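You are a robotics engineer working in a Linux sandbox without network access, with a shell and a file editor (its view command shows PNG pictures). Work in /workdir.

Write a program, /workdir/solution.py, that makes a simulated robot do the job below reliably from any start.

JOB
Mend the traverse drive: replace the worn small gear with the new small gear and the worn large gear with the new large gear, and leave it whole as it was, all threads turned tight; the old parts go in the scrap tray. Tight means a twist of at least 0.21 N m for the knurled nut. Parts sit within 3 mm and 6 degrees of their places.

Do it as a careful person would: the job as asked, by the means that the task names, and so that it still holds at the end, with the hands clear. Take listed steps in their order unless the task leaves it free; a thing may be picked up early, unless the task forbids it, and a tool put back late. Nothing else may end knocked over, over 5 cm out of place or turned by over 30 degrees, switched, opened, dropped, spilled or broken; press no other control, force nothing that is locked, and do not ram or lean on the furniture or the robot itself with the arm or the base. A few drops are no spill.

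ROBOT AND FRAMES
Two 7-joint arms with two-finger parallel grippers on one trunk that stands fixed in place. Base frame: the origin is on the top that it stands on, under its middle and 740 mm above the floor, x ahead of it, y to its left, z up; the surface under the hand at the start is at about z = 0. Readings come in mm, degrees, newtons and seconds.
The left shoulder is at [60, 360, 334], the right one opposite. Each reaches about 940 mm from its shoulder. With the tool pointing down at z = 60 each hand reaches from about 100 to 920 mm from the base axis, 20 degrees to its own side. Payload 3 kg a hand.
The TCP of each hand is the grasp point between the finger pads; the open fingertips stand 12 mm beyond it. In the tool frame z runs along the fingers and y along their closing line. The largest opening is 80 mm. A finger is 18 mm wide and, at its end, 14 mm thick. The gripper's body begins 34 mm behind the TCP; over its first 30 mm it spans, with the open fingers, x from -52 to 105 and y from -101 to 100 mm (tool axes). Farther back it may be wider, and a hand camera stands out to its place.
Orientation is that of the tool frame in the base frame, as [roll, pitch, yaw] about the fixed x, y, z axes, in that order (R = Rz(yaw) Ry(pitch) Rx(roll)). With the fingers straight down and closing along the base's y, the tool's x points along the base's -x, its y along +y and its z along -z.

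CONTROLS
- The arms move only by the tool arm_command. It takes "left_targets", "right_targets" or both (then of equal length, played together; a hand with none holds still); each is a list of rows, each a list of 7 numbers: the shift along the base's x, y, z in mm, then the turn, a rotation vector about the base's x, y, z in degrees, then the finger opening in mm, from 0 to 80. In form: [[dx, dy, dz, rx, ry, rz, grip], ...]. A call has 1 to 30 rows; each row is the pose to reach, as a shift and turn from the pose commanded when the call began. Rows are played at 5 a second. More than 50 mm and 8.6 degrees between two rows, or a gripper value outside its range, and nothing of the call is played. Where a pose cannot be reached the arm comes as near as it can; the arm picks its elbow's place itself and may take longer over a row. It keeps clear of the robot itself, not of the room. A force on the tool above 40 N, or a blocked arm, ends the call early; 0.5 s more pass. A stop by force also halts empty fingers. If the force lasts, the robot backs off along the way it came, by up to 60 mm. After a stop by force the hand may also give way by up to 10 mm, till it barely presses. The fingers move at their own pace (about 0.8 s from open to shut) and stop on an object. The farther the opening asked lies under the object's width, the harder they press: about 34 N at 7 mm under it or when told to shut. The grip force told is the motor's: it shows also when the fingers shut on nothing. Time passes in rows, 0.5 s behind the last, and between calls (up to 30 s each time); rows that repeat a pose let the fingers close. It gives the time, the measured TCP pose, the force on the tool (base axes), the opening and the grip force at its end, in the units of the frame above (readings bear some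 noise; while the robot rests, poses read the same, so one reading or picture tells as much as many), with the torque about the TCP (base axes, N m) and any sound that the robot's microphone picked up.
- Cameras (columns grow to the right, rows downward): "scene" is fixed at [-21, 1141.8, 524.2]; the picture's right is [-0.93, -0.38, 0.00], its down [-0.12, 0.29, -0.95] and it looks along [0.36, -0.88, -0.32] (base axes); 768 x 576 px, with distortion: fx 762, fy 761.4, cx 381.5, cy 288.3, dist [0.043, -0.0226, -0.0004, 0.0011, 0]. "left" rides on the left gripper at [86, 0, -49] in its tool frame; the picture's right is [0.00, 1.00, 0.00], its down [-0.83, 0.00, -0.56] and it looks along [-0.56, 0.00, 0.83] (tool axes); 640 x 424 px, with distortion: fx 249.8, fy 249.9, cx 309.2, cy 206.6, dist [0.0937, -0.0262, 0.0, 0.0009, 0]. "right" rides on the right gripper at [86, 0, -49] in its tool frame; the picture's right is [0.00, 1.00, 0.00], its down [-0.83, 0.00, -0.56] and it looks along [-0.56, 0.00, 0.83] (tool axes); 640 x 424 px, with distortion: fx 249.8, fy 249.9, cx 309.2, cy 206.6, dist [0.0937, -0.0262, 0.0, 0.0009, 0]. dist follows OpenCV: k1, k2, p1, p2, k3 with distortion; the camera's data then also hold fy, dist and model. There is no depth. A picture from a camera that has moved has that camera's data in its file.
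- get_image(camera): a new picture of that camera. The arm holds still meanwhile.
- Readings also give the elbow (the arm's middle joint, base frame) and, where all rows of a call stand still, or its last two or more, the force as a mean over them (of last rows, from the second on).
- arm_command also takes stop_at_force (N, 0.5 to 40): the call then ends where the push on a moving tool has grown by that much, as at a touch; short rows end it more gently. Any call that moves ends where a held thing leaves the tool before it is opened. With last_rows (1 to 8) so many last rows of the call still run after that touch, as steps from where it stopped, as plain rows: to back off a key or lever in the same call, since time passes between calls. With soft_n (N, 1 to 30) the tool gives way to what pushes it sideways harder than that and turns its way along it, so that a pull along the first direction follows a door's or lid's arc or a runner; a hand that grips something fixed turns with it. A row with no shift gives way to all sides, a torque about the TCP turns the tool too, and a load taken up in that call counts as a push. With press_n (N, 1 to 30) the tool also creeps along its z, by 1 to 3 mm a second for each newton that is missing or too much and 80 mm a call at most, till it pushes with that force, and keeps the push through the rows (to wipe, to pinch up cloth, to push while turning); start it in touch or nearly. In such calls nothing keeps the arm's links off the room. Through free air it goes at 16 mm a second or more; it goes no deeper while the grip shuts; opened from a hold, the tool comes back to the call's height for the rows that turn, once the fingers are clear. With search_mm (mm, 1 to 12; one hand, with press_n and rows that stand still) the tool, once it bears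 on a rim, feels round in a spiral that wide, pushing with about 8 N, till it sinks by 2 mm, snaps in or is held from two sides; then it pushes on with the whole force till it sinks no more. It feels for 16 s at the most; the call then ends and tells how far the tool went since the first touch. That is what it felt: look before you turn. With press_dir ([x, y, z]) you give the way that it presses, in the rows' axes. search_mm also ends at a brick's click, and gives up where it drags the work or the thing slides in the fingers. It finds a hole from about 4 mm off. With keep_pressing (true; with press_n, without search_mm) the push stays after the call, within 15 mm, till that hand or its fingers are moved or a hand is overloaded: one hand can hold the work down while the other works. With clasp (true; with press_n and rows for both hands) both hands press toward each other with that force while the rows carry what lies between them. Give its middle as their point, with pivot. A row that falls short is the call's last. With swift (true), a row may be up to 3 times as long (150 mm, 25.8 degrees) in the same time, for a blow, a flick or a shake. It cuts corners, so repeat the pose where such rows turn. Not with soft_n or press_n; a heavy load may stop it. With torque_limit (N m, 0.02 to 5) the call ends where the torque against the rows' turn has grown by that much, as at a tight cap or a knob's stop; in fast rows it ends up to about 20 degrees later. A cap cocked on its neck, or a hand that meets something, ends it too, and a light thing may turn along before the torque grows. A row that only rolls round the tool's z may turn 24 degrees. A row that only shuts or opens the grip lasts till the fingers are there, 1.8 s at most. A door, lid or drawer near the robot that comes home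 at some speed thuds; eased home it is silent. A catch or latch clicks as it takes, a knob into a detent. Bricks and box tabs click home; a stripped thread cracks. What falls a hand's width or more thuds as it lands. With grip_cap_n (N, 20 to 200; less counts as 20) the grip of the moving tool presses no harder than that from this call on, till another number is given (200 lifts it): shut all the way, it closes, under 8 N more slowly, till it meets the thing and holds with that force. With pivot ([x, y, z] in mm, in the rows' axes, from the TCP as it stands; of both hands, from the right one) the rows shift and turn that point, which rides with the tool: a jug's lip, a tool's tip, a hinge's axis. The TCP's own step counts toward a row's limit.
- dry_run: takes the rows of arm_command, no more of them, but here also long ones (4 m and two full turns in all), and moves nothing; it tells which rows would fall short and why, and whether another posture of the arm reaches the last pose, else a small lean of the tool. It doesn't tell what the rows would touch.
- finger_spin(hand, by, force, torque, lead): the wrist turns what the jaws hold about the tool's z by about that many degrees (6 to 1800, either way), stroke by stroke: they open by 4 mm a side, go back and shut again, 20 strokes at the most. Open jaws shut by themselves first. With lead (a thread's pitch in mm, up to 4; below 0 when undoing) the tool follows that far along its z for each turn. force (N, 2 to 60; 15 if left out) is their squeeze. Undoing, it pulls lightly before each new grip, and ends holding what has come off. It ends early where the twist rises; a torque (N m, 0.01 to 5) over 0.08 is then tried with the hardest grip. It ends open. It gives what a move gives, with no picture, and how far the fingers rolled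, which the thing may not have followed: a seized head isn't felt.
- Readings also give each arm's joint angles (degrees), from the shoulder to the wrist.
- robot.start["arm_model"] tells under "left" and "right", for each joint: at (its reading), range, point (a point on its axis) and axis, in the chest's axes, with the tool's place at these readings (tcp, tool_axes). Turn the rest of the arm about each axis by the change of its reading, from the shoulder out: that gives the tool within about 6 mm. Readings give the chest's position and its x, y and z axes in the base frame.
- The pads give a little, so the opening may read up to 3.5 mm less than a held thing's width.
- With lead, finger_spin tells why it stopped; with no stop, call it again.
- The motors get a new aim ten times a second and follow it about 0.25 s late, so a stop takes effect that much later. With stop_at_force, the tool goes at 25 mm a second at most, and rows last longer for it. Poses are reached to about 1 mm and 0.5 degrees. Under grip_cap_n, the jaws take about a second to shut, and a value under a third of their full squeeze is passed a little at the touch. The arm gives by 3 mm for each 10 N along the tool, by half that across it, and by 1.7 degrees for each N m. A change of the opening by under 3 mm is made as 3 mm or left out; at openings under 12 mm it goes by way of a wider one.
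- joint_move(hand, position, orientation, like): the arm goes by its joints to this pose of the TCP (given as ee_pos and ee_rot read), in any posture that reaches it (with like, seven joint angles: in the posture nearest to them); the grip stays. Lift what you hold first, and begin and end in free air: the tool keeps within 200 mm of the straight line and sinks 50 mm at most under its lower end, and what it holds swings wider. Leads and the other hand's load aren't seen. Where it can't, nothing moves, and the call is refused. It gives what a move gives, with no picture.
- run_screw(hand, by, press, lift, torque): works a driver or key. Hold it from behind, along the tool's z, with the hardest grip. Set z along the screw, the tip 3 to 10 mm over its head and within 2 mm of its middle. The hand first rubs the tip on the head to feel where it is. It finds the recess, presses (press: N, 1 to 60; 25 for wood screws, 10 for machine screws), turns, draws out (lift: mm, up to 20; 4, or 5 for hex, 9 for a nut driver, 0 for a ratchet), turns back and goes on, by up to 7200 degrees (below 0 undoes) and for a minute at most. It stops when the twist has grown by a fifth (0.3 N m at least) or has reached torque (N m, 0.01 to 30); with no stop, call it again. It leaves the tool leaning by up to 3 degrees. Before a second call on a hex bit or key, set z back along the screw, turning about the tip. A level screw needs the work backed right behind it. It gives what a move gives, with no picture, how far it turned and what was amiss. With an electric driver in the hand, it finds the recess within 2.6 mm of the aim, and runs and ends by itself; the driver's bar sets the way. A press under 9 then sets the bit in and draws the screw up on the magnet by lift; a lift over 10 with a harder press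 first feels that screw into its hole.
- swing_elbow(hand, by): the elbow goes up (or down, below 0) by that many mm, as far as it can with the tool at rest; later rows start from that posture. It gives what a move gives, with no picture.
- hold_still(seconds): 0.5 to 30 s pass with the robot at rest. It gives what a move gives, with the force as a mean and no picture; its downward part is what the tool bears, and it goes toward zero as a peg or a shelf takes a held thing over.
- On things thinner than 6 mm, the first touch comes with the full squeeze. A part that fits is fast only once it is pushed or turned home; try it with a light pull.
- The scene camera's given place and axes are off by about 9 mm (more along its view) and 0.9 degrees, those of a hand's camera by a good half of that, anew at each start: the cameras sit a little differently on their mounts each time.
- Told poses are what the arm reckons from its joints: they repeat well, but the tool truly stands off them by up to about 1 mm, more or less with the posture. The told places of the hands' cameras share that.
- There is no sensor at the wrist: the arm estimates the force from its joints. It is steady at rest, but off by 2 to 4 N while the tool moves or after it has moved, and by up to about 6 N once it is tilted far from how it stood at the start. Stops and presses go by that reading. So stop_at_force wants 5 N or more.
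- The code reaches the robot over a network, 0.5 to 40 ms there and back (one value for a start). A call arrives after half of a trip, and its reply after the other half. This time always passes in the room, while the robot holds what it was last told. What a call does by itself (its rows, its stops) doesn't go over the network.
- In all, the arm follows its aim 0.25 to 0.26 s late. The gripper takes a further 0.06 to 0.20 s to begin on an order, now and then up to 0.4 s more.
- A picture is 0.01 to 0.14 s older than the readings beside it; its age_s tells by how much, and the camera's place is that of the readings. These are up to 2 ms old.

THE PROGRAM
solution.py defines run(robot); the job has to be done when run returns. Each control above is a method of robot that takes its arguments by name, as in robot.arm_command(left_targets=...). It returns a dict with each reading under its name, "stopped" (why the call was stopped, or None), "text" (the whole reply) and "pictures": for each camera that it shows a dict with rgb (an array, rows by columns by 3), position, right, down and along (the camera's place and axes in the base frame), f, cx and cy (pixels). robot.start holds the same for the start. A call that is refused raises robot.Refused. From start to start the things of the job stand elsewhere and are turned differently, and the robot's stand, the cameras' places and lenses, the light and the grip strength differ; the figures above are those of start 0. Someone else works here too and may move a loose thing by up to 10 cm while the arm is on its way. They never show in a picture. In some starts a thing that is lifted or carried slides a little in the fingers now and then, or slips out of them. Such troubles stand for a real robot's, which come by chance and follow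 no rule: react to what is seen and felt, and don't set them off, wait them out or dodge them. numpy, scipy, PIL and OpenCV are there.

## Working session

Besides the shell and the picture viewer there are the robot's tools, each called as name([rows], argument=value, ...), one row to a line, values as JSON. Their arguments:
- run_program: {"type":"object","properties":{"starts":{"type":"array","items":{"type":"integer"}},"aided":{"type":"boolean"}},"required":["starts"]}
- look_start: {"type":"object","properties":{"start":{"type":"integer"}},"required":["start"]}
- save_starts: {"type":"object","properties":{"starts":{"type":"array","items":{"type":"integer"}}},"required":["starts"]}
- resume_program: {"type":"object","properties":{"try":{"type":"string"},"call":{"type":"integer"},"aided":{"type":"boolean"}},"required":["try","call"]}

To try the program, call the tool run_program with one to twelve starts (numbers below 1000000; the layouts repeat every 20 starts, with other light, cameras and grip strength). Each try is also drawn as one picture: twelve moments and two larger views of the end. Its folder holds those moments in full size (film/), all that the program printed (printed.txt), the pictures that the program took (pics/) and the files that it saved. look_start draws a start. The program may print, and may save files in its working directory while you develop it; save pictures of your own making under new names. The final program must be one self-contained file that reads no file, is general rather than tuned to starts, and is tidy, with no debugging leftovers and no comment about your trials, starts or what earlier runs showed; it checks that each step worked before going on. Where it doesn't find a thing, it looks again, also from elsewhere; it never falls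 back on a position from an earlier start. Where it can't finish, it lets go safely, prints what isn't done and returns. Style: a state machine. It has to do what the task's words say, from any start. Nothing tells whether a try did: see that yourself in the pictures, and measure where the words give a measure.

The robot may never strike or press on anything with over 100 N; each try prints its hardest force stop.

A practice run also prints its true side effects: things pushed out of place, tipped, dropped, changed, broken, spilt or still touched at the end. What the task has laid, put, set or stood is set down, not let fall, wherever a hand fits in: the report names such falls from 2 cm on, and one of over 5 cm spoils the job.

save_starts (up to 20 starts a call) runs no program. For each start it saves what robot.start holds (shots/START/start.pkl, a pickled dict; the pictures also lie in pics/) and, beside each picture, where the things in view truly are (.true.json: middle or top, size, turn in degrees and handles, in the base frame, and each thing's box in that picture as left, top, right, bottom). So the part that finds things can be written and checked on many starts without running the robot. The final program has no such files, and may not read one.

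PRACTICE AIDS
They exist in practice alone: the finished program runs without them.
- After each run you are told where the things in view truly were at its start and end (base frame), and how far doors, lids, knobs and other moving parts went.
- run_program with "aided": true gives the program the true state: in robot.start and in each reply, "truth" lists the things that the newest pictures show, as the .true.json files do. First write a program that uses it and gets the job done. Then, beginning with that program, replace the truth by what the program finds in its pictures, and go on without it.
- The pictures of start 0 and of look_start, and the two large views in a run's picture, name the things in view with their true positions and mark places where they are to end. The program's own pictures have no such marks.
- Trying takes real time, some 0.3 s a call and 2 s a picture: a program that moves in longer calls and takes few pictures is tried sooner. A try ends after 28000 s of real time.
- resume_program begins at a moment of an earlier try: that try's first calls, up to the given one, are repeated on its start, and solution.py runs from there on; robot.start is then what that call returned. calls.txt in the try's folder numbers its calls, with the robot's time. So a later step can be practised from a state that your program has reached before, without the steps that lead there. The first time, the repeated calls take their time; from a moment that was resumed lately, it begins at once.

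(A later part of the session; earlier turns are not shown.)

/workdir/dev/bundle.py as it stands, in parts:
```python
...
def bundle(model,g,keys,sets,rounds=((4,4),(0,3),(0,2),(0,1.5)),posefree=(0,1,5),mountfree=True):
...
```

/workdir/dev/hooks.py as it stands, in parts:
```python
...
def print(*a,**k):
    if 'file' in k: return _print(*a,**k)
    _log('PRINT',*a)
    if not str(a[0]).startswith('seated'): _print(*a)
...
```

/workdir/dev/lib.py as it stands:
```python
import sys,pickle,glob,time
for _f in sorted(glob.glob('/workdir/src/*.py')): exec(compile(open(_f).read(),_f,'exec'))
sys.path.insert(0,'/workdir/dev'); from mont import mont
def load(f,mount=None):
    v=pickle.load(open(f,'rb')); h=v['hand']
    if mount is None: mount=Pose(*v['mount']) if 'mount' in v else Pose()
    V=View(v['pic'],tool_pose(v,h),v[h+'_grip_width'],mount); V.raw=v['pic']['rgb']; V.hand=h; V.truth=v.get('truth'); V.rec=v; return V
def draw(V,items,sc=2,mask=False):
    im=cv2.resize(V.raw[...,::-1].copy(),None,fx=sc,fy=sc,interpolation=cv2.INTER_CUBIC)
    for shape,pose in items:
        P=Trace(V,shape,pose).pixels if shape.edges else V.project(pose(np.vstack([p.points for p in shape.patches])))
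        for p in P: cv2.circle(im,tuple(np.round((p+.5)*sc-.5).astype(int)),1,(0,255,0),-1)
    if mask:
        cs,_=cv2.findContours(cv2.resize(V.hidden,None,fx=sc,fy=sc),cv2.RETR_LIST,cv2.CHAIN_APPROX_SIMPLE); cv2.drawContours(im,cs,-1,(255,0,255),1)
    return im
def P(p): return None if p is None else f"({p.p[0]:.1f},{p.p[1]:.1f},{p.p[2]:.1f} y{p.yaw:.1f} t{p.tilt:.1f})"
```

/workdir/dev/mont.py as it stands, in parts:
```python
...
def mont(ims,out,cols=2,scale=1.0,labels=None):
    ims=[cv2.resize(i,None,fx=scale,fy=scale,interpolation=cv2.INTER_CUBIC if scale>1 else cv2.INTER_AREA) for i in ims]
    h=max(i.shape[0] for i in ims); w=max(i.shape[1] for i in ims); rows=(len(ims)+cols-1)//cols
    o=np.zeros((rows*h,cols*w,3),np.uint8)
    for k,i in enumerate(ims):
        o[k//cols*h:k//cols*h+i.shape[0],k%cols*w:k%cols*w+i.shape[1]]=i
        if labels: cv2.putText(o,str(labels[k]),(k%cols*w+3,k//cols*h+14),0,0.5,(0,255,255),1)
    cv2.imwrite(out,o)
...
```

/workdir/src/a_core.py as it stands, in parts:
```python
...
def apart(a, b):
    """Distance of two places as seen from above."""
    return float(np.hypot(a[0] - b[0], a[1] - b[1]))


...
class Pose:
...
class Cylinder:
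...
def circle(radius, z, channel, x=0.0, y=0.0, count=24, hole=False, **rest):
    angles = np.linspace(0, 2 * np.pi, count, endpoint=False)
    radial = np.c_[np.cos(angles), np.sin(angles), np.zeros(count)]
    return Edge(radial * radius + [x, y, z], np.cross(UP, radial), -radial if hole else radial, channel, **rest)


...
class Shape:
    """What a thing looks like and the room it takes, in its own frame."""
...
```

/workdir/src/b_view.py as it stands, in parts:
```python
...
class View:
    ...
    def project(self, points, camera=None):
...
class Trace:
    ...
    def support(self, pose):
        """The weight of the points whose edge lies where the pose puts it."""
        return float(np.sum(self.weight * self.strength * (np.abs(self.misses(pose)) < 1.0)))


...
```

View /workdir/pics/m.png

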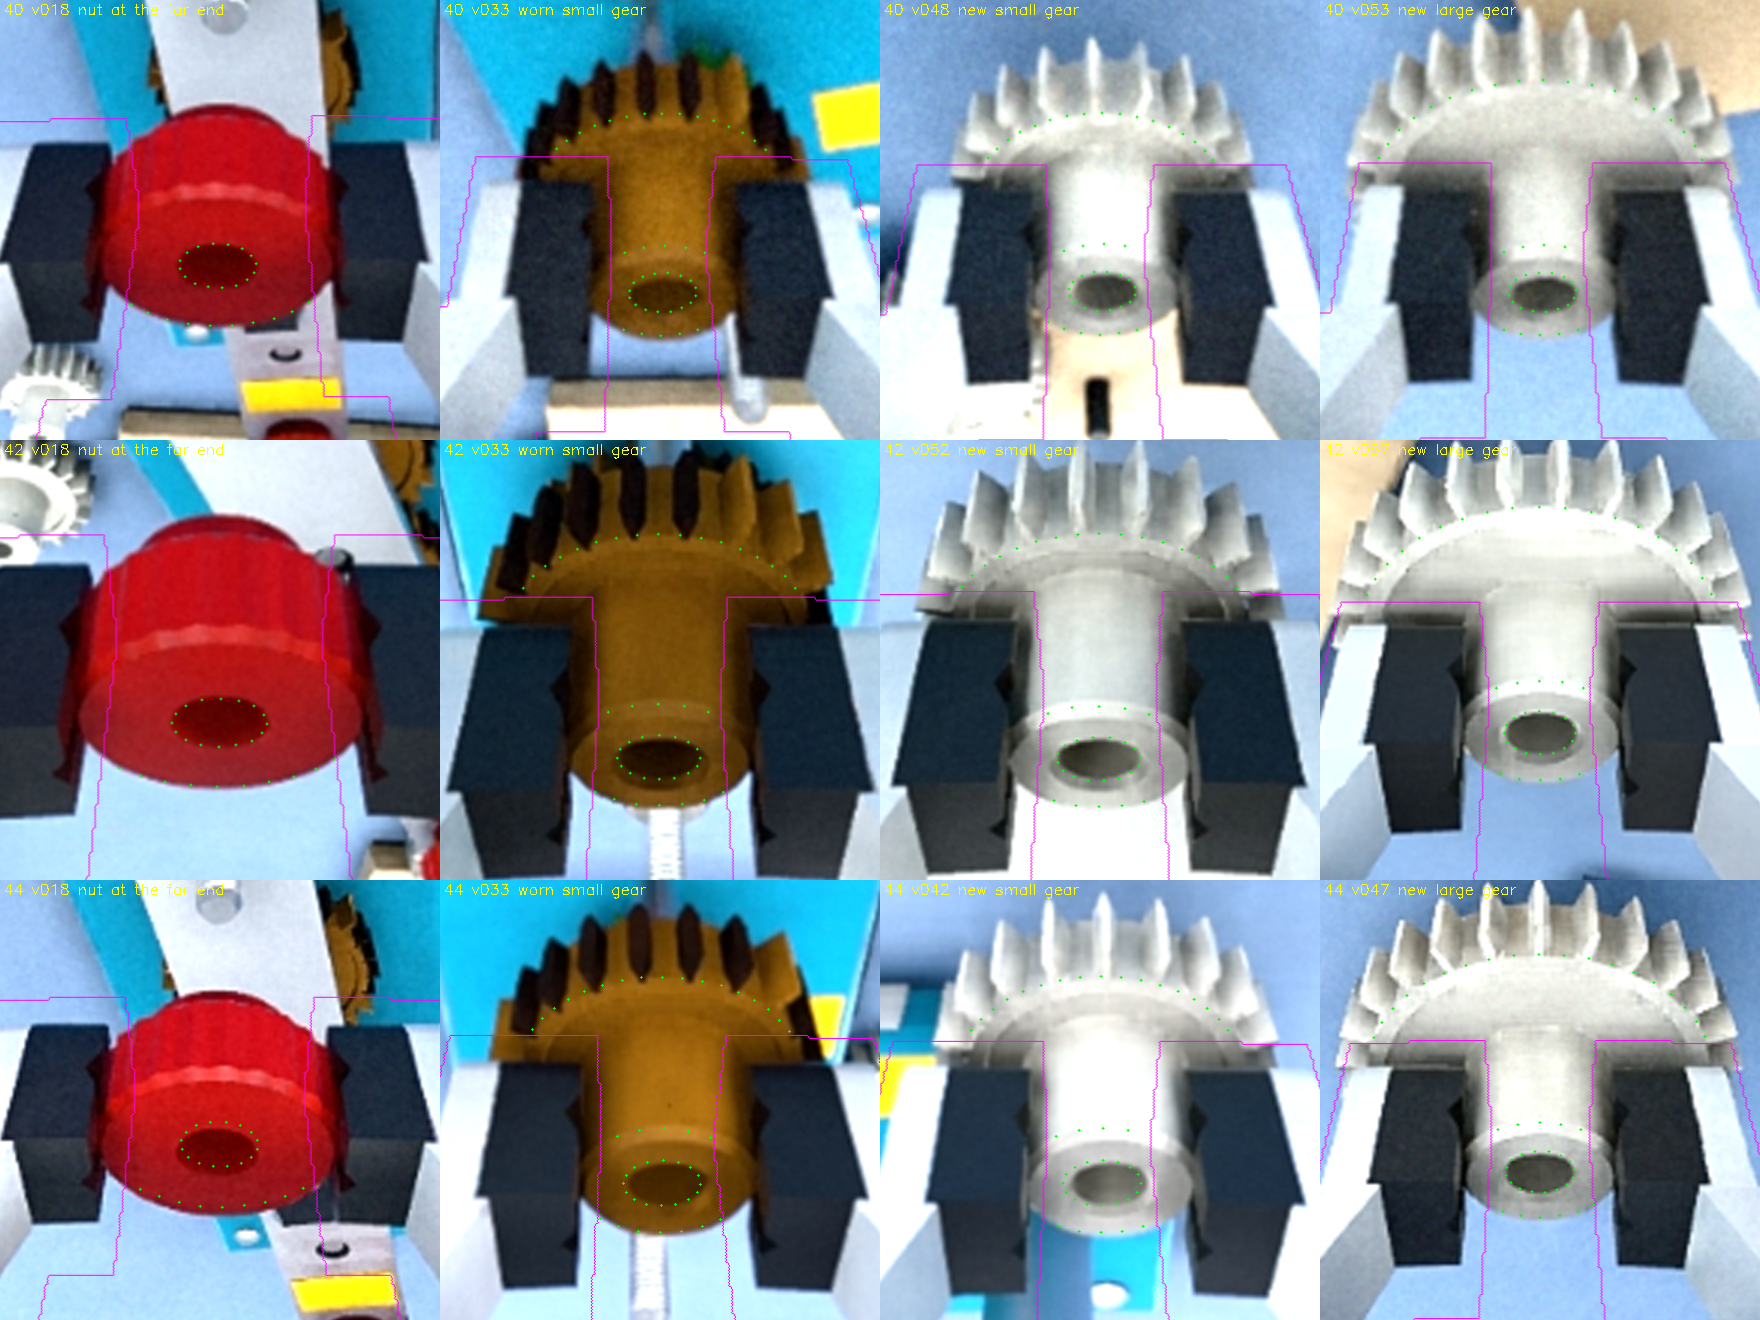

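```bash
cd /workdir && grep -B14 -A8 "no longer where" runs/015_start42/log.txt | grep -E "STATE|PRINT|sight|fit|part" | cut -c1-200; cat > dev/tv.py <<'E'
import sys,pickle,glob
d,n=sys.argv[1],sys.argv[2]; last=None
for f in sorted(glob.glob(f'/workdir/runs/{d}/v*.pkl')):
    r=pickle.load(open(f,'rb'))
    t=[(t['centre'],t['tilt']) for t in r['truth'] or [] if t['name']==n and 'centre' in t]
    if t and t!=last: print(f[-8:-4],r['state'],r['part'],t); last=t
E
python dev/tv.py 015_start42 'small gear'
cat > dev/t6.py <<'E'
exec(open('/workdir/dev/lib.py').read())
exec('from scipy.sparse import lil_matrix\ndef allpts'+open('/workdir/dev/bundle.py').read().split('def allpts')[1].split("if __name__")[0])
def nm(g): return Shape([Cylinder(14.2,(5.5,15)),Cylinder(9,(0.5,5))],[circle(g['r'],g['z'],'red',count=32,outline=True),circle(g['h'],16,'red',count=16,hole=True),circle(g['c'],0,'red',count=32),circle(g['k'],g['kz'],'red',count=32)])
sets=[]
for s in(40,42,44):
    for f in sorted(glob.glob(f'/workdir/runs/015_start{s}/v*.pkl')):
        r=pickle.load(open(f,'rb'))
        if r['part'] and r['part'].startswith('nut') and r['state']!='START_NUT':
            V=load(f); sets.append(dict(views=[V],mount=V.mount,pose=Pose((V.tool*Pose(*r['hold'])).p),hold=1))
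        elif r['state']=='PICK_UP' and not r['part']:
            V=load(f)
            for t in r['truth']:
                if t['name']=='knurled nut' and apart(t['centre'],V.tool.p)<8: sets.append(dict(views=[V],mount=V.mount,pose=Pose([*t['centre'][:2],0]),hold=0))
g=dict(r=14.6,z=15.6,h=4.7,c=10.5,k=14.8,kz=5)
for s in sets: s['p0']=s['pose'].p
g=bundle(nm,g,list(g),sets,rounds=((3,3),(0,3),(0,2),(0,1.5)),posefree=(0,1),mountfree=False)
ims=[]
for s in sets:
    print(s['hold'],(s['pose'].p-s['p0']).round(1),round(float(s['tr'][0].support(s['pose'])/s['tr'][0].weight.sum()),2),end='; ')
    V=s['views'][0]; c=(V.project(s['pose'].p+[0,0,9])+.5)*3
    ims.append(cv2.getRectSubPix(draw(V,[(nm(g),s['pose'])],3),(300,300),tuple(map(float,c))))
mont(ims[::2][:12],'/workdir/pics/m.png',6)
E
python dev/t6.py
```

```text
[641 c241]   part (333.4,-335.9,4.0 h0.0 t0.0)
[641 c241] STATE FIND new small gear
[645 c245]   sight v46 [('(357.1,-58.7,0.3 h-0.0 t0.4)', 0.92), ('(60.4,-286.3,-3.9 h-0.5 t10.7)', 0.55)]
[645 c245]   part (357.1,-58.7,0.3 h-0.0 t0.4)
[645 c245] STATE PICK_UP new small gear
[650 c249]   fit v47 3 (357.1,-58.7,0.3 h-0.0 t0.0) -> (355.6,-57.1,0.8 h-0.0 t0.0) d [-1.57, 1.59, 0.48] r [0.0, 0.0, 0.0] s 0.05
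[650 c249] PRINT PICK_UP: the new small gear is no longer where it was
[650 c249] STATE RECOVER new small gear
[652 c250] STATE FIND new small gear
[655 c254]   sight v48 [('(384.3,10.8,-0.1 h0.0 t0.7)', 0.95), ('(156.4,-334.7,8.8 h-0.6 t21.2)', 0.5), ('(144.7,171.4,-0.7 h-0.2 t7.6)', 0.36)]
v001 SURVEY None [([357.0, -59.0, 12.0], 0)]
v047 PICK_UP None [([385.0, 10.0, 12.0], 0)]
v048 FIND None [([385.0, 11.0, 12.0], 0)]
v052 PICK_UP new small gear [([385.0, 11.0, 42.0], 0)]
v053 SEAT new small gear [([268.0, -20.0, 69.0], 3)]
v054 SEAT None [([270.0, -18.0, 30.0], 0)]
{'r': 14.6, 'z': 15.6, 'h': 4.7, 'c': 10.5, 'k': 14.8, 'kz': 5.0}
{'r': 14.69, 'z': 15.58, 'h': 4.63, 'c': 10.23, 'k': 14.7, 'kz': 5.59}
{'r': 14.7, 'z': 15.62, 'h': 4.61, 'c': 10.09, 'k': 14.8, 'kz': 5.89}
{'r': 14.68, 'z': 15.66, 'h': 4.59, 'c': 10.03, 'k': 14.87, 'kz': 6.03}
1 [0.1 0.  0. ] 0.8; 1 [ 0.1 -0.4  0. ] 0.74; 1 [ 0.2 -0.2  0. ] 0.78; 1 [-0.2 -0.4  0. ] 0.79; 0 [ 0.2 -0.3  0. ] 1.0; 1 [ 1.3 -0.8  0. ] 0.74; 0 [-0.7 -0.8  0. ] 1.0; 1 [-0.4 -1.2  0. ] 0.75; 1 [-0.1 -0.1  0. ] 0.74; 1 [-0.6  0.2  0. ] 0.72; 1 [-0.5  1.2  0. ] 0.77; 1 [-0.5 -0.5  0. ] 0.73; 0 [ 0.2 -0.1  0. ] 1.0; 1 [1.3 0.2 0. ] 0.72; 0 [-0.8 -0.1  0. ] 0.96; 1 [-0.5 -0.3  0. ] 0.84; 1 [-0.3 -0.1  0. ] 0.87; 1 [-0.1  0.3  0. ] 0.84; 0 [-0.6 -0.1  0. ] 0.96; 1 [-0.3  0.2  0. ] 0.73; 1 [0.6 1.2 0. ] 0.77; 1 [-3.9  0.3  0. ] 0.37; 1 [ 0.9 -0.4  0. ] 0.68; 1 [ 0.2 -0.1  0. ] 0.66; 0 [0.2 0.4 0. ] 0.94; 1 [0.9 0.2 0. ] 0.7; 0 [0.2 0.7 0. ] 0.98; 1 [-0.4  0.2  0. ] 0.75; 
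```

View /workdir/pics/m.png

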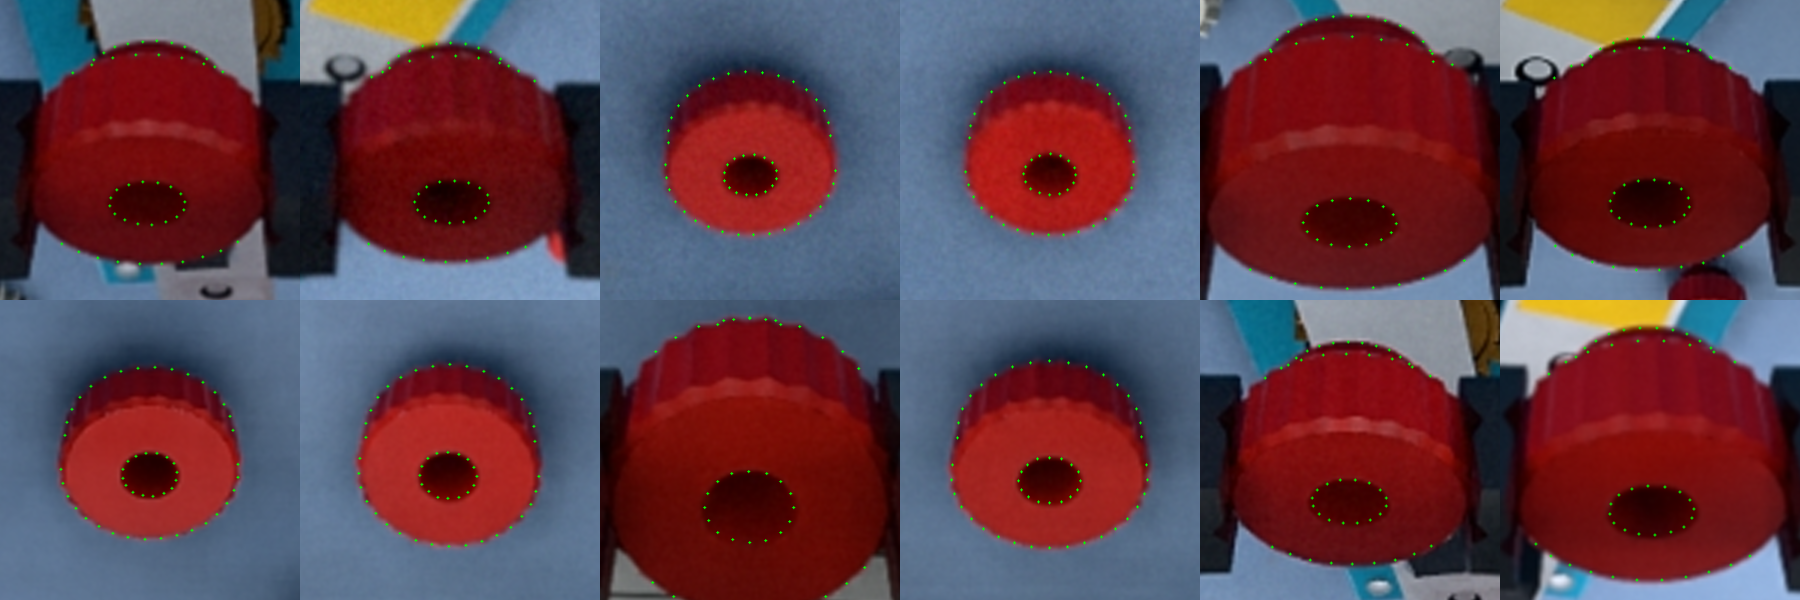

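```bash
cd /workdir; ls; wc -l src/*; cat src/a_core.py src/b_view.py
```

```text
__pycache__
build.sh
dev
lay.py
old
pics
runs
shots
solution.py
src
start0
  217 src/a_core.py
  245 src/b_view.py
   87 src/c_parts.py
  102 src/d_find.py
  107 src/e_bench.py
  229 src/f_hand.py
  475 src/g_job.py
 1462 total
"""Mends the traverse drive: swaps the two worn gears for the new ones and closes the drive again.

Lengths are in mm, angles in degrees, forces in N, all in the robot's base frame unless a name says otherwise.
"""
import copy
import itertools
from dataclasses import dataclass, replace
from enum import Enum, auto

import cv2
import numpy as np
from scipy.optimize import least_squares
from scipy.spatial import cKDTree
from scipy.spatial.transform import Rotation

# ---------------------------------------------------------------- geometry

UP = np.array([0.0, 0.0, 1.0])


def turn(rotvec):
    return Rotation.from_rotvec(np.asarray(rotvec, float), degrees=True).as_matrix()


def rotvec_of(matrix):
    return Rotation.from_matrix(matrix).as_rotvec(degrees=True)


def yawed(angle):
    return turn([0, 0, angle])


def wrap(angle):
    return (angle + 180) % 360 - 180


def bearing(vector):
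    return float(np.degrees(np.arctan2(vector[1], vector[0])))


def apart(a, b):
    """Distance of two places as seen from above."""
    return float(np.hypot(a[0] - b[0], a[1] - b[1]))


def leaning_to(axis):
    """The least rotation that takes the vertical to the given axis."""
    pivot = np.cross(UP, axis)
    angle = np.degrees(np.arctan2(np.linalg.norm(pivot), axis[2]))
    return turn(pivot / np.linalg.norm(pivot) * angle if np.linalg.norm(pivot) > 1e-9 else [angle, 0, 0])


def pointing_down(heading, tilt=0.0):
    """Tool axes with the camera on the side of the heading; a tilt leans the body away from that side."""
    return yawed(heading) @ turn([180, 0, 0]) @ turn([0, tilt, 0])


def heading_of(tool_axes):
    return bearing(tool_axes[:, 1]) + 90


class Pose:
    def __init__(self, p=(0, 0, 0), R=None):
        self.p = np.array(p, float)
        self.R = np.eye(3) if R is None else R

    def __call__(self, points):
        return np.asarray(points, float) @ self.R.T + self.p

    def __mul__(self, other):
        return Pose(self(other.p), self.R @ other.R)

    def inv(self):
        return Pose(-self.R.T @ self.p, self.R.T)

    def shifted(self, by):
        return Pose(self.p + by, self.R)

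    def at_height(self, z):
        return Pose([self.p[0], self.p[1], z], self.R)

    def nudged(self, step):
        """Shifted by step[:3] and turned about its own origin by step[3:]."""
        return Pose(self.p + step[:3], turn(step[3:]) @ self.R)

    @property
    def axis(self):
        return self.R[:, 2]

    @property
    def tilt(self):
        return float(np.degrees(np.arccos(np.clip(self.R[2, 2], -1, 1))))

    @property
    def yaw(self):
        return bearing(self.R[:, 0])


class Box:
    def __init__(self, xs, ys, zs):
        spans = np.array([xs, ys, zs], float)
        self.middle, self.half = spans.mean(1), np.abs(spans[:, 1] - spans[:, 0]) / 2

    def distance(self, points):
        excess = np.abs(points - self.middle) - self.half
        return np.linalg.norm(np.maximum(excess, 0), axis=-1) + np.minimum(excess.max(-1), 0)

    def skin(self, pitch):
        lines = [np.linspace(m - h, m + h, int(2 * h / pitch) + 2) for m, h in zip(self.middle, self.half)]
        points = np.array(list(itertools.product(*lines)))
        return points[self.distance(points) > -1e-6]


class Cylinder:
    def __init__(self, radius, zs, x=0.0, y=0.0):
        self.radius, self.middle, self.half = radius, np.array([x, y, np.mean(zs)]), abs(zs[1] - zs[0]) / 2

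    def distance(self, points):
        q = points - self.middle
        across, along = np.hypot(q[..., 0], q[..., 1]) - self.radius, np.abs(q[..., 2]) - self.half
        return np.hypot(np.maximum(across, 0), np.maximum(along, 0)) + np.minimum(np.maximum(across, along), 0)

    def skin(self, pitch):
        angles = np.linspace(0, 2 * np.pi, int(2 * np.pi * self.radius / pitch) + 8, endpoint=False)
        heights = np.linspace(-self.half, self.half, int(2 * self.half / pitch) + 2)
        return self.middle + [[self.radius * np.cos(a), self.radius * np.sin(a), z] for z in heights for a in angles]


class Placed:
    """A solid at a pose."""

    def __init__(self, solid, pose):
        self.solid, self.pose, self.back = solid, pose, pose.inv()

    def distance(self, points):
        return self.solid.distance(self.back(points))

    def skin(self, pitch):
        return self.pose(self.solid.skin(pitch))


@dataclass
class Edge:
    """A line on a thing at which a colour channel falls in the outward direction."""
    points: np.ndarray
    along: np.ndarray
    outward: np.ndarray
    channel: str
    weight: float = 1.0
    outline: bool = False  # shows only where the wall under it faces away from the camera

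    def placed(self, pose):
        return replace(self, points=pose(self.points), along=self.along @ pose.R.T, outward=self.outward @ pose.R.T)


def circle(radius, z, channel, x=0.0, y=0.0, count=24, hole=False, **rest):
    angles = np.linspace(0, 2 * np.pi, count, endpoint=False)
    radial = np.c_[np.cos(angles), np.sin(angles), np.zeros(count)]
    return Edge(radial * radius + [x, y, z], np.cross(UP, radial), -radial if hole else radial, channel, **rest)


def rectangle(xs, ys, z, channel, count=6, **rest):
    corners = np.array([[xs[0], ys[0], z], [xs[1], ys[0], z], [xs[1], ys[1], z], [xs[0], ys[1], z]], float)
    shares = np.linspace(0.15, 0.85, count)[:, None]
    sides = [(a, b - a) for a, b in zip(corners, np.roll(corners, -1, 0))]
    along = np.vstack([np.tile(d / np.linalg.norm(d), (count, 1)) for _, d in sides])
    return Edge(np.vstack([a + shares * d for a, d in sides]), along, np.cross(along, UP), channel, **rest)


@dataclass
class Patch:
    """Points on a thing that have a colour, or (with a weight below 0) points beside it that don't."""
    points: np.ndarray
    colour: str
    weight: float = 1.0

    def placed(self, pose):
        return replace(self, points=pose(self.points))


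def ring(radius, z, x=0.0, y=0.0, count=12):
    return circle(radius, z, "", x, y, count).points


def frame(xs, ys, z, count=7):
    return rectangle(xs, ys, z, "", count).points


class Shape:
    """What a thing looks like and the room it takes, in its own frame."""

    def __init__(self, solids, edges=(), patches=()):
        self.solids, self.edges, self.patches = list(solids), list(edges), list(patches)
        self._skins = {}

    def distance(self, points):
        return np.min([solid.distance(points) for solid in self.solids], axis=0)

    def skins(self, pitch):
        """Points spread over the surface of each solid."""
        if pitch not in self._skins:
            self._skins[pitch] = [solid.skin(pitch) for solid in self.solids]
        return self._skins[pitch]

    def skin(self, pitch):
        return np.vstack(self.skins(pitch))

    def joined(self, others):
        """This shape with others, each given with its pose."""
        whole = Shape(self.solids, self.edges, self.patches)
        for shape, pose in others:
            whole.solids += [Placed(solid, pose) for solid in shape.solids]
            whole.edges += [edge.placed(pose) for edge in shape.edges]
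            whole.patches += [patch.placed(pose) for patch in shape.patches]
        return whole


# ---------------------------------------------------------------- pictures

TABLE_RGB = np.array([100.0, 130.0, 170.0])
CHANNELS = {"light": [0.4, 0.5, 0.1], "red": [1, -0.5, -0.5], "yellow": [0.5, 0.5, -1], "teal": [-1, 1, 0],
            "grey": [1, -1, 0]}
COLOURS = {  # spans of red over blue and of red over green, and the least brightness
    "table": ((0.36, 0.77), (0.55, 0.89), 30), "white": ((0.8, 1.09), (0.86, 1.05), 70),
    "wood": ((1.12, 1.6), (1.0, 1.25), 70), "teal": ((0.0, 0.35), (0.0, 0.48), 30),
    "red": ((2.2, 999), (2.1, 999), 25), "yellow": ((2.2, 999), (0.9, 1.32), 60),
    "brown": ((2.0, 999), (1.1, 2.0), 25)}


def tool_pose(reading, side):
    angles = Rotation.from_euler("xyz", reading[side + "_ee_rot"], degrees=True)
    return Pose(reading[side + "_ee_pos"], angles.as_matrix())


class View:
    """A hand camera's picture, balanced on the table's colour, with where it was taken from."""

    def __init__(self, picture, tool, opening, mount):
        self.tool, self.opening, self.mount = tool, opening, mount
        axes = Rotation.from_matrix(np.column_stack([picture[k] for k in ("right", "down", "along")]))
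        self.told = Pose(picture["position"], axes.as_matrix())
        self.focal = np.array([picture["f"], picture.get("fy", picture["f"])], float)
        self.centre = np.array([picture["cx"], picture["cy"]], float)
        self.lens = np.array(picture.get("dist", np.zeros(5)), float)
        rgb = cv2.GaussianBlur(np.asarray(picture["rgb"], np.float32), (0, 0), 0.7)
        red, green, blue = (rgb[..., k] + 1 for k in range(3))
        table = (red > 0.4 * blue) & (red < 0.85 * blue) & (green > 0.62 * blue) & (green < 0.93 * blue) & (blue > 50)
        self.rgb = rgb * (TABLE_RGB / np.median(rgb[table], axis=0) if table.sum() > 2000 else 1)
        self.rgb = self.rgb.astype(np.float32)
        self.size = np.array(rgb.shape[1::-1])
        self._channels, self._masks = {}, {}
        self.place_camera(mount)

    def place_camera(self, mount):
        """Takes the camera to sit off its told place by the given pose."""
        self.mount, self.camera = mount, self.told * mount
        self.hidden = self.cover(finger_shape(self.opening), self.tool, margin=3)

    def without(self, things, margin=3):
        """This view with some things blanked out, each given as shape and pose."""
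        view = copy.copy(self)
        for shape, pose in things:
            view.hidden = view.hidden | self.cover(shape, pose, margin)
        return view

    def from_tool(self):
        """This view with the tool's frame in place of the base frame."""
        view = copy.copy(self)
        view.camera = self.tool.inv() * self.camera
        return view

    def channel(self, name):
        if name not in self._channels:
            self._channels[name] = self.rgb @ np.array(CHANNELS[name], np.float32)
        return self._channels[name]

    def mask(self, colour):
        if colour not in self._masks:
            over_blue, over_green, least = COLOURS[colour]
            red, green, blue = (self.rgb[..., k] + 2 for k in range(3))
            self._masks[colour] = ((over_blue[0] * blue < red) & (red < over_blue[1] * blue)
                                   & (over_green[0] * green < red) & (red < over_green[1] * green)
                                   & (self.rgb.max(-1) > least)).astype(np.float32)
        return self._masks[colour]

    def project(self, points, camera=None):
        q = (camera or self.camera).inv()(points)
        xy = q[..., :2] / np.maximum(q[..., 2:], 1.0)
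        x, y = xy[..., 0], xy[..., 1]
        r2 = np.minimum(x * x + y * y, 3.0)
        k1, k2, p1, p2, k3 = self.lens
        scale = 1 + r2 * (k1 + r2 * (k2 + r2 * k3))
        bent = np.stack([x * scale + 2 * p1 * x * y + p2 * (r2 + 2 * x * x),
                         y * scale + p1 * (r2 + 2 * y * y) + 2 * p2 * x * y], -1)
        return np.clip(bent * self.focal + self.centre, -3000, 3000)

    def on_plane(self, pixel, z):
        """The point at that height which the pixel shows."""
        matrix = np.array([[self.focal[0], 0, self.centre[0]], [0, self.focal[1], self.centre[1]], [0, 0, 1]])
        xy = cv2.undistortPoints(np.array([[pixel]], float), matrix, self.lens)[0, 0]
        ray = self.camera.R @ np.r_[xy, 1]
        return self.camera.p + ray * (z - self.camera.p[2]) / min(ray[2], -1e-3)

    def scale_at(self, point):
        """Pixels to the mm."""
        return self.focal[0] / max(self.camera.inv()(point)[2], 10.0)

    def sample(self, image, pixels):
        flat = np.asarray(pixels, np.float32).reshape(-1, 2)
        rows = np.resize(flat, (len(flat) // 512 + 1, 512, 2))
        values = cv2.remap(image, rows, None, cv2.INTER_LINEAR, borderMode=cv2.BORDER_REPLICATE)
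        return values.reshape(-1, *image.shape[2:])[:len(flat)].reshape(pixels.shape[:-1] + image.shape[2:])

    def shows(self, pixels):
        """Which pixels lie in the picture and are not hidden."""
        inside = np.all((pixels > 2) & (pixels < self.size - 3), axis=-1)
        return inside & (self.sample(self.hidden, pixels) == 0)

    def cover(self, shape, pose, margin=0):
        """The mask of the pixels that a shape covers."""
        mask = np.zeros(self.size[::-1], np.uint8)
        for skin in shape.skins(25.0):
            points = pose(skin)
            points = points[self.camera.inv()(points)[:, 2] > 15]
            if len(points) > 2:
                cv2.fillConvexPoly(mask, cv2.convexHull(np.round(self.project(points)).astype(np.int32)), 1)
        return cv2.dilate(mask, np.ones((2 * margin + 1,) * 2, np.uint8)) if margin else mask


class Trace:
    """The edges of a shape that one view can show, and where the picture has them."""

    def __init__(self, view, shape, pose):
        self.view = view
        eye = pose.inv()(view.camera.p)
        stack = {k: np.vstack([getattr(e, k) for e in shape.edges]) for k in ("points", "along", "outward")}
        owner = np.concatenate([[k] * len(e.points) for k, e in enumerate(shape.edges)])
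        to_eye = eye - stack["points"]
        to_eye /= np.linalg.norm(to_eye, axis=1, keepdims=True)
        sight = stack["points"][:, None] + to_eye[:, None] * np.geomspace(2.5, 70, 16)[:, None]
        keep = (to_eye[:, 2] > 0.15) & (shape.distance(sight).min(1) > 0.2)
        facing = np.sum(to_eye * stack["outward"], 1) > 0.03
        keep &= ~(np.array([e.outline for e in shape.edges])[owner] & facing)
        keep &= view.shows(view.project(pose(stack["points"])))
        self.points, along, outward, self.owner = (a[keep] for a in (*stack.values(), owner))
        self.pixels = view.project(pose(self.points))
        tangent = view.project(pose(self.points + 0.2 * along)) - self.pixels
        self.normal = tangent[:, ::-1] * [1, -1] / (np.linalg.norm(tangent, axis=1, keepdims=True) + 1e-9)
        side = view.project(pose(self.points + 0.2 * outward)) - self.pixels
        self.normal *= np.where(np.sum(side * self.normal, 1) < 0, -1, 1)[:, None]
        self.channels = np.array([e.channel for e in shape.edges])[self.owner]
        self.weight = np.array([e.weight for e in shape.edges])[self.owner]
        self.found = self.strength = None

    def fall(self, pixels):
        """How much each point's channel falls across the edge, at pixels[point, ...]."""
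        fall = np.zeros(pixels.shape[:-1], np.float32)
        normal = self.normal.reshape((-1,) + (1,) * (pixels.ndim - 2) + (2,))
        for name in set(self.channels):
            rows, image = self.channels == name, self.view.channel(name)
            fall[rows] = (self.view.sample(image, pixels[rows] - normal[rows])
                          - self.view.sample(image, pixels[rows] + normal[rows]))
        return fall

    def slide(self, reach):
        """Shifts the whole trace in the picture to where it fits best, and tells how well it does."""
        if not len(self.points):
            return 0.0
        steps = np.arange(-reach, reach + 0.1, 1.5)
        shifts = np.array(list(itertools.product(steps, steps)))
        score = self.weight @ np.tanh(self.fall(self.pixels[:, None] + shifts) / 25)
        self.pixels = self.pixels + shifts[score.argmax()]
        return float(score.max() / self.weight.sum())

    def snap(self, reach):
        """Looks for each point's edge along its normal."""
        steps = np.arange(-reach - 0.5, reach + 0.6, 0.5)
        fall = self.fall(self.pixels[:, None] + steps[:, None] * self.normal[:, None])
        peak = (fall[:, 1:-1] >= fall[:, :-2]) & (fall[:, 1:-1] > fall[:, 2:])
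        best = np.argmax(peak * fall[:, 1:-1] * np.exp(-0.5 * (steps[1:-1] / reach) ** 2), axis=1)
        rows = np.arange(len(best))
        before, top, after = (fall[rows, best + k] for k in range(3))
        offset = steps[best + 1] + np.clip(0.25 * (before - after) / np.minimum(before - 2 * top + after, -1e-6), -1, 1)
        self.found = self.pixels + offset[:, None] * self.normal
        self.strength = np.where(peak[rows, best], np.clip((top - 3) / 15, 0, 1), 0)

    def misses(self, pose, camera=None):
        return np.sum((self.view.project(pose(self.points), camera) - self.found) * self.normal, 1)

    def residuals(self, pose, camera=None):
        return self.misses(pose, camera) * self.strength * np.sqrt(self.weight)

    def support(self, pose):
        """The weight of the points whose edge lies where the pose puts it."""
        return float(np.sum(self.weight * self.strength * (np.abs(self.misses(pose)) < 1.0)))


def solve(residuals, count):
    """The parameters that make the residuals least; gross ones count for little."""
    def softened(x):
        measured, priors = residuals(x)
        return np.r_[np.sign(measured) * 0.7 * np.sqrt(np.log1p((measured / 0.7) ** 2)), priors]
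    return least_squares(softened, np.zeros(count), method="lm", max_nfev=12 * count).x


def fit(shape, pose, views, spread, slide=0.0, reaches=(4, 2.5, 1.5)):
    """Fits a shape's edges to views. spread: how far (x, y, z, three turns) may lie off the pose; 0 holds one fast.

    Gives the pose and the share of the edges in sight that agree with it.
    """
    free, spread, step = np.flatnonzero(spread), np.array(spread, float), np.zeros(6)

    def stepped(x):
        total = step.copy()
        total[free] += x
        return total

    def residuals(x):
        total = stepped(x)
        at = pose.nudged(total)
        return np.concatenate([trace.residuals(at) for trace in traces]), total[free] / spread[free]

    for round_, reach in enumerate(reaches):
        traces = [trace for trace in (Trace(v, shape, pose.nudged(step)) for v in views) if len(trace.points) > 5]
        if not traces:
            return pose, 0.0
        for trace in traces:
            if slide and round_ == 0:
                trace.slide(slide)
            trace.snap(reach)
        if len(free):
            step = stepped(solve(residuals, len(free)))
    pose = pose.nudged(step)
    least = 0.4 * sum(edge.weight * len(edge.points) for edge in shape.edges)
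    return pose, sum(t.support(pose) for t in traces) / sum(max(t.weight.sum(), least) for t in traces)


def calibrate(shape, pose, views):
    """Finds how a camera truly sits on its mount, and the place of a thing on the table, from views all round it."""
    state = np.zeros(9)

    def unpack(x):
        return Pose().nudged(x[:6]), pose.nudged(np.r_[x[6:8], 0, 0, 0, x[8]])

    def residuals(x):
        mount, at = unpack(state + x)
        priors = (state + x) / [5, 5, 5, 0.5, 0.5, 0.5, 20, 20, 5]
        return np.concatenate([t.residuals(at, t.view.told * mount) for t in traces]), priors

    for slide, reach in ((21, 5), (6, 4), (0, 2.5), (0, 1.5)):
        traces = [Trace(view, shape, unpack(state)[1]) for view in views]
        for trace in traces:
            if slide:
                trace.slide(slide)
            trace.snap(reach)
        state = state + solve(residuals, 9)
        mount, at = unpack(state)
        for view in views:
            view.place_camera(mount)
    return mount, at, min(t.support(at) / max(t.weight.sum(), 1) for t in traces)
```

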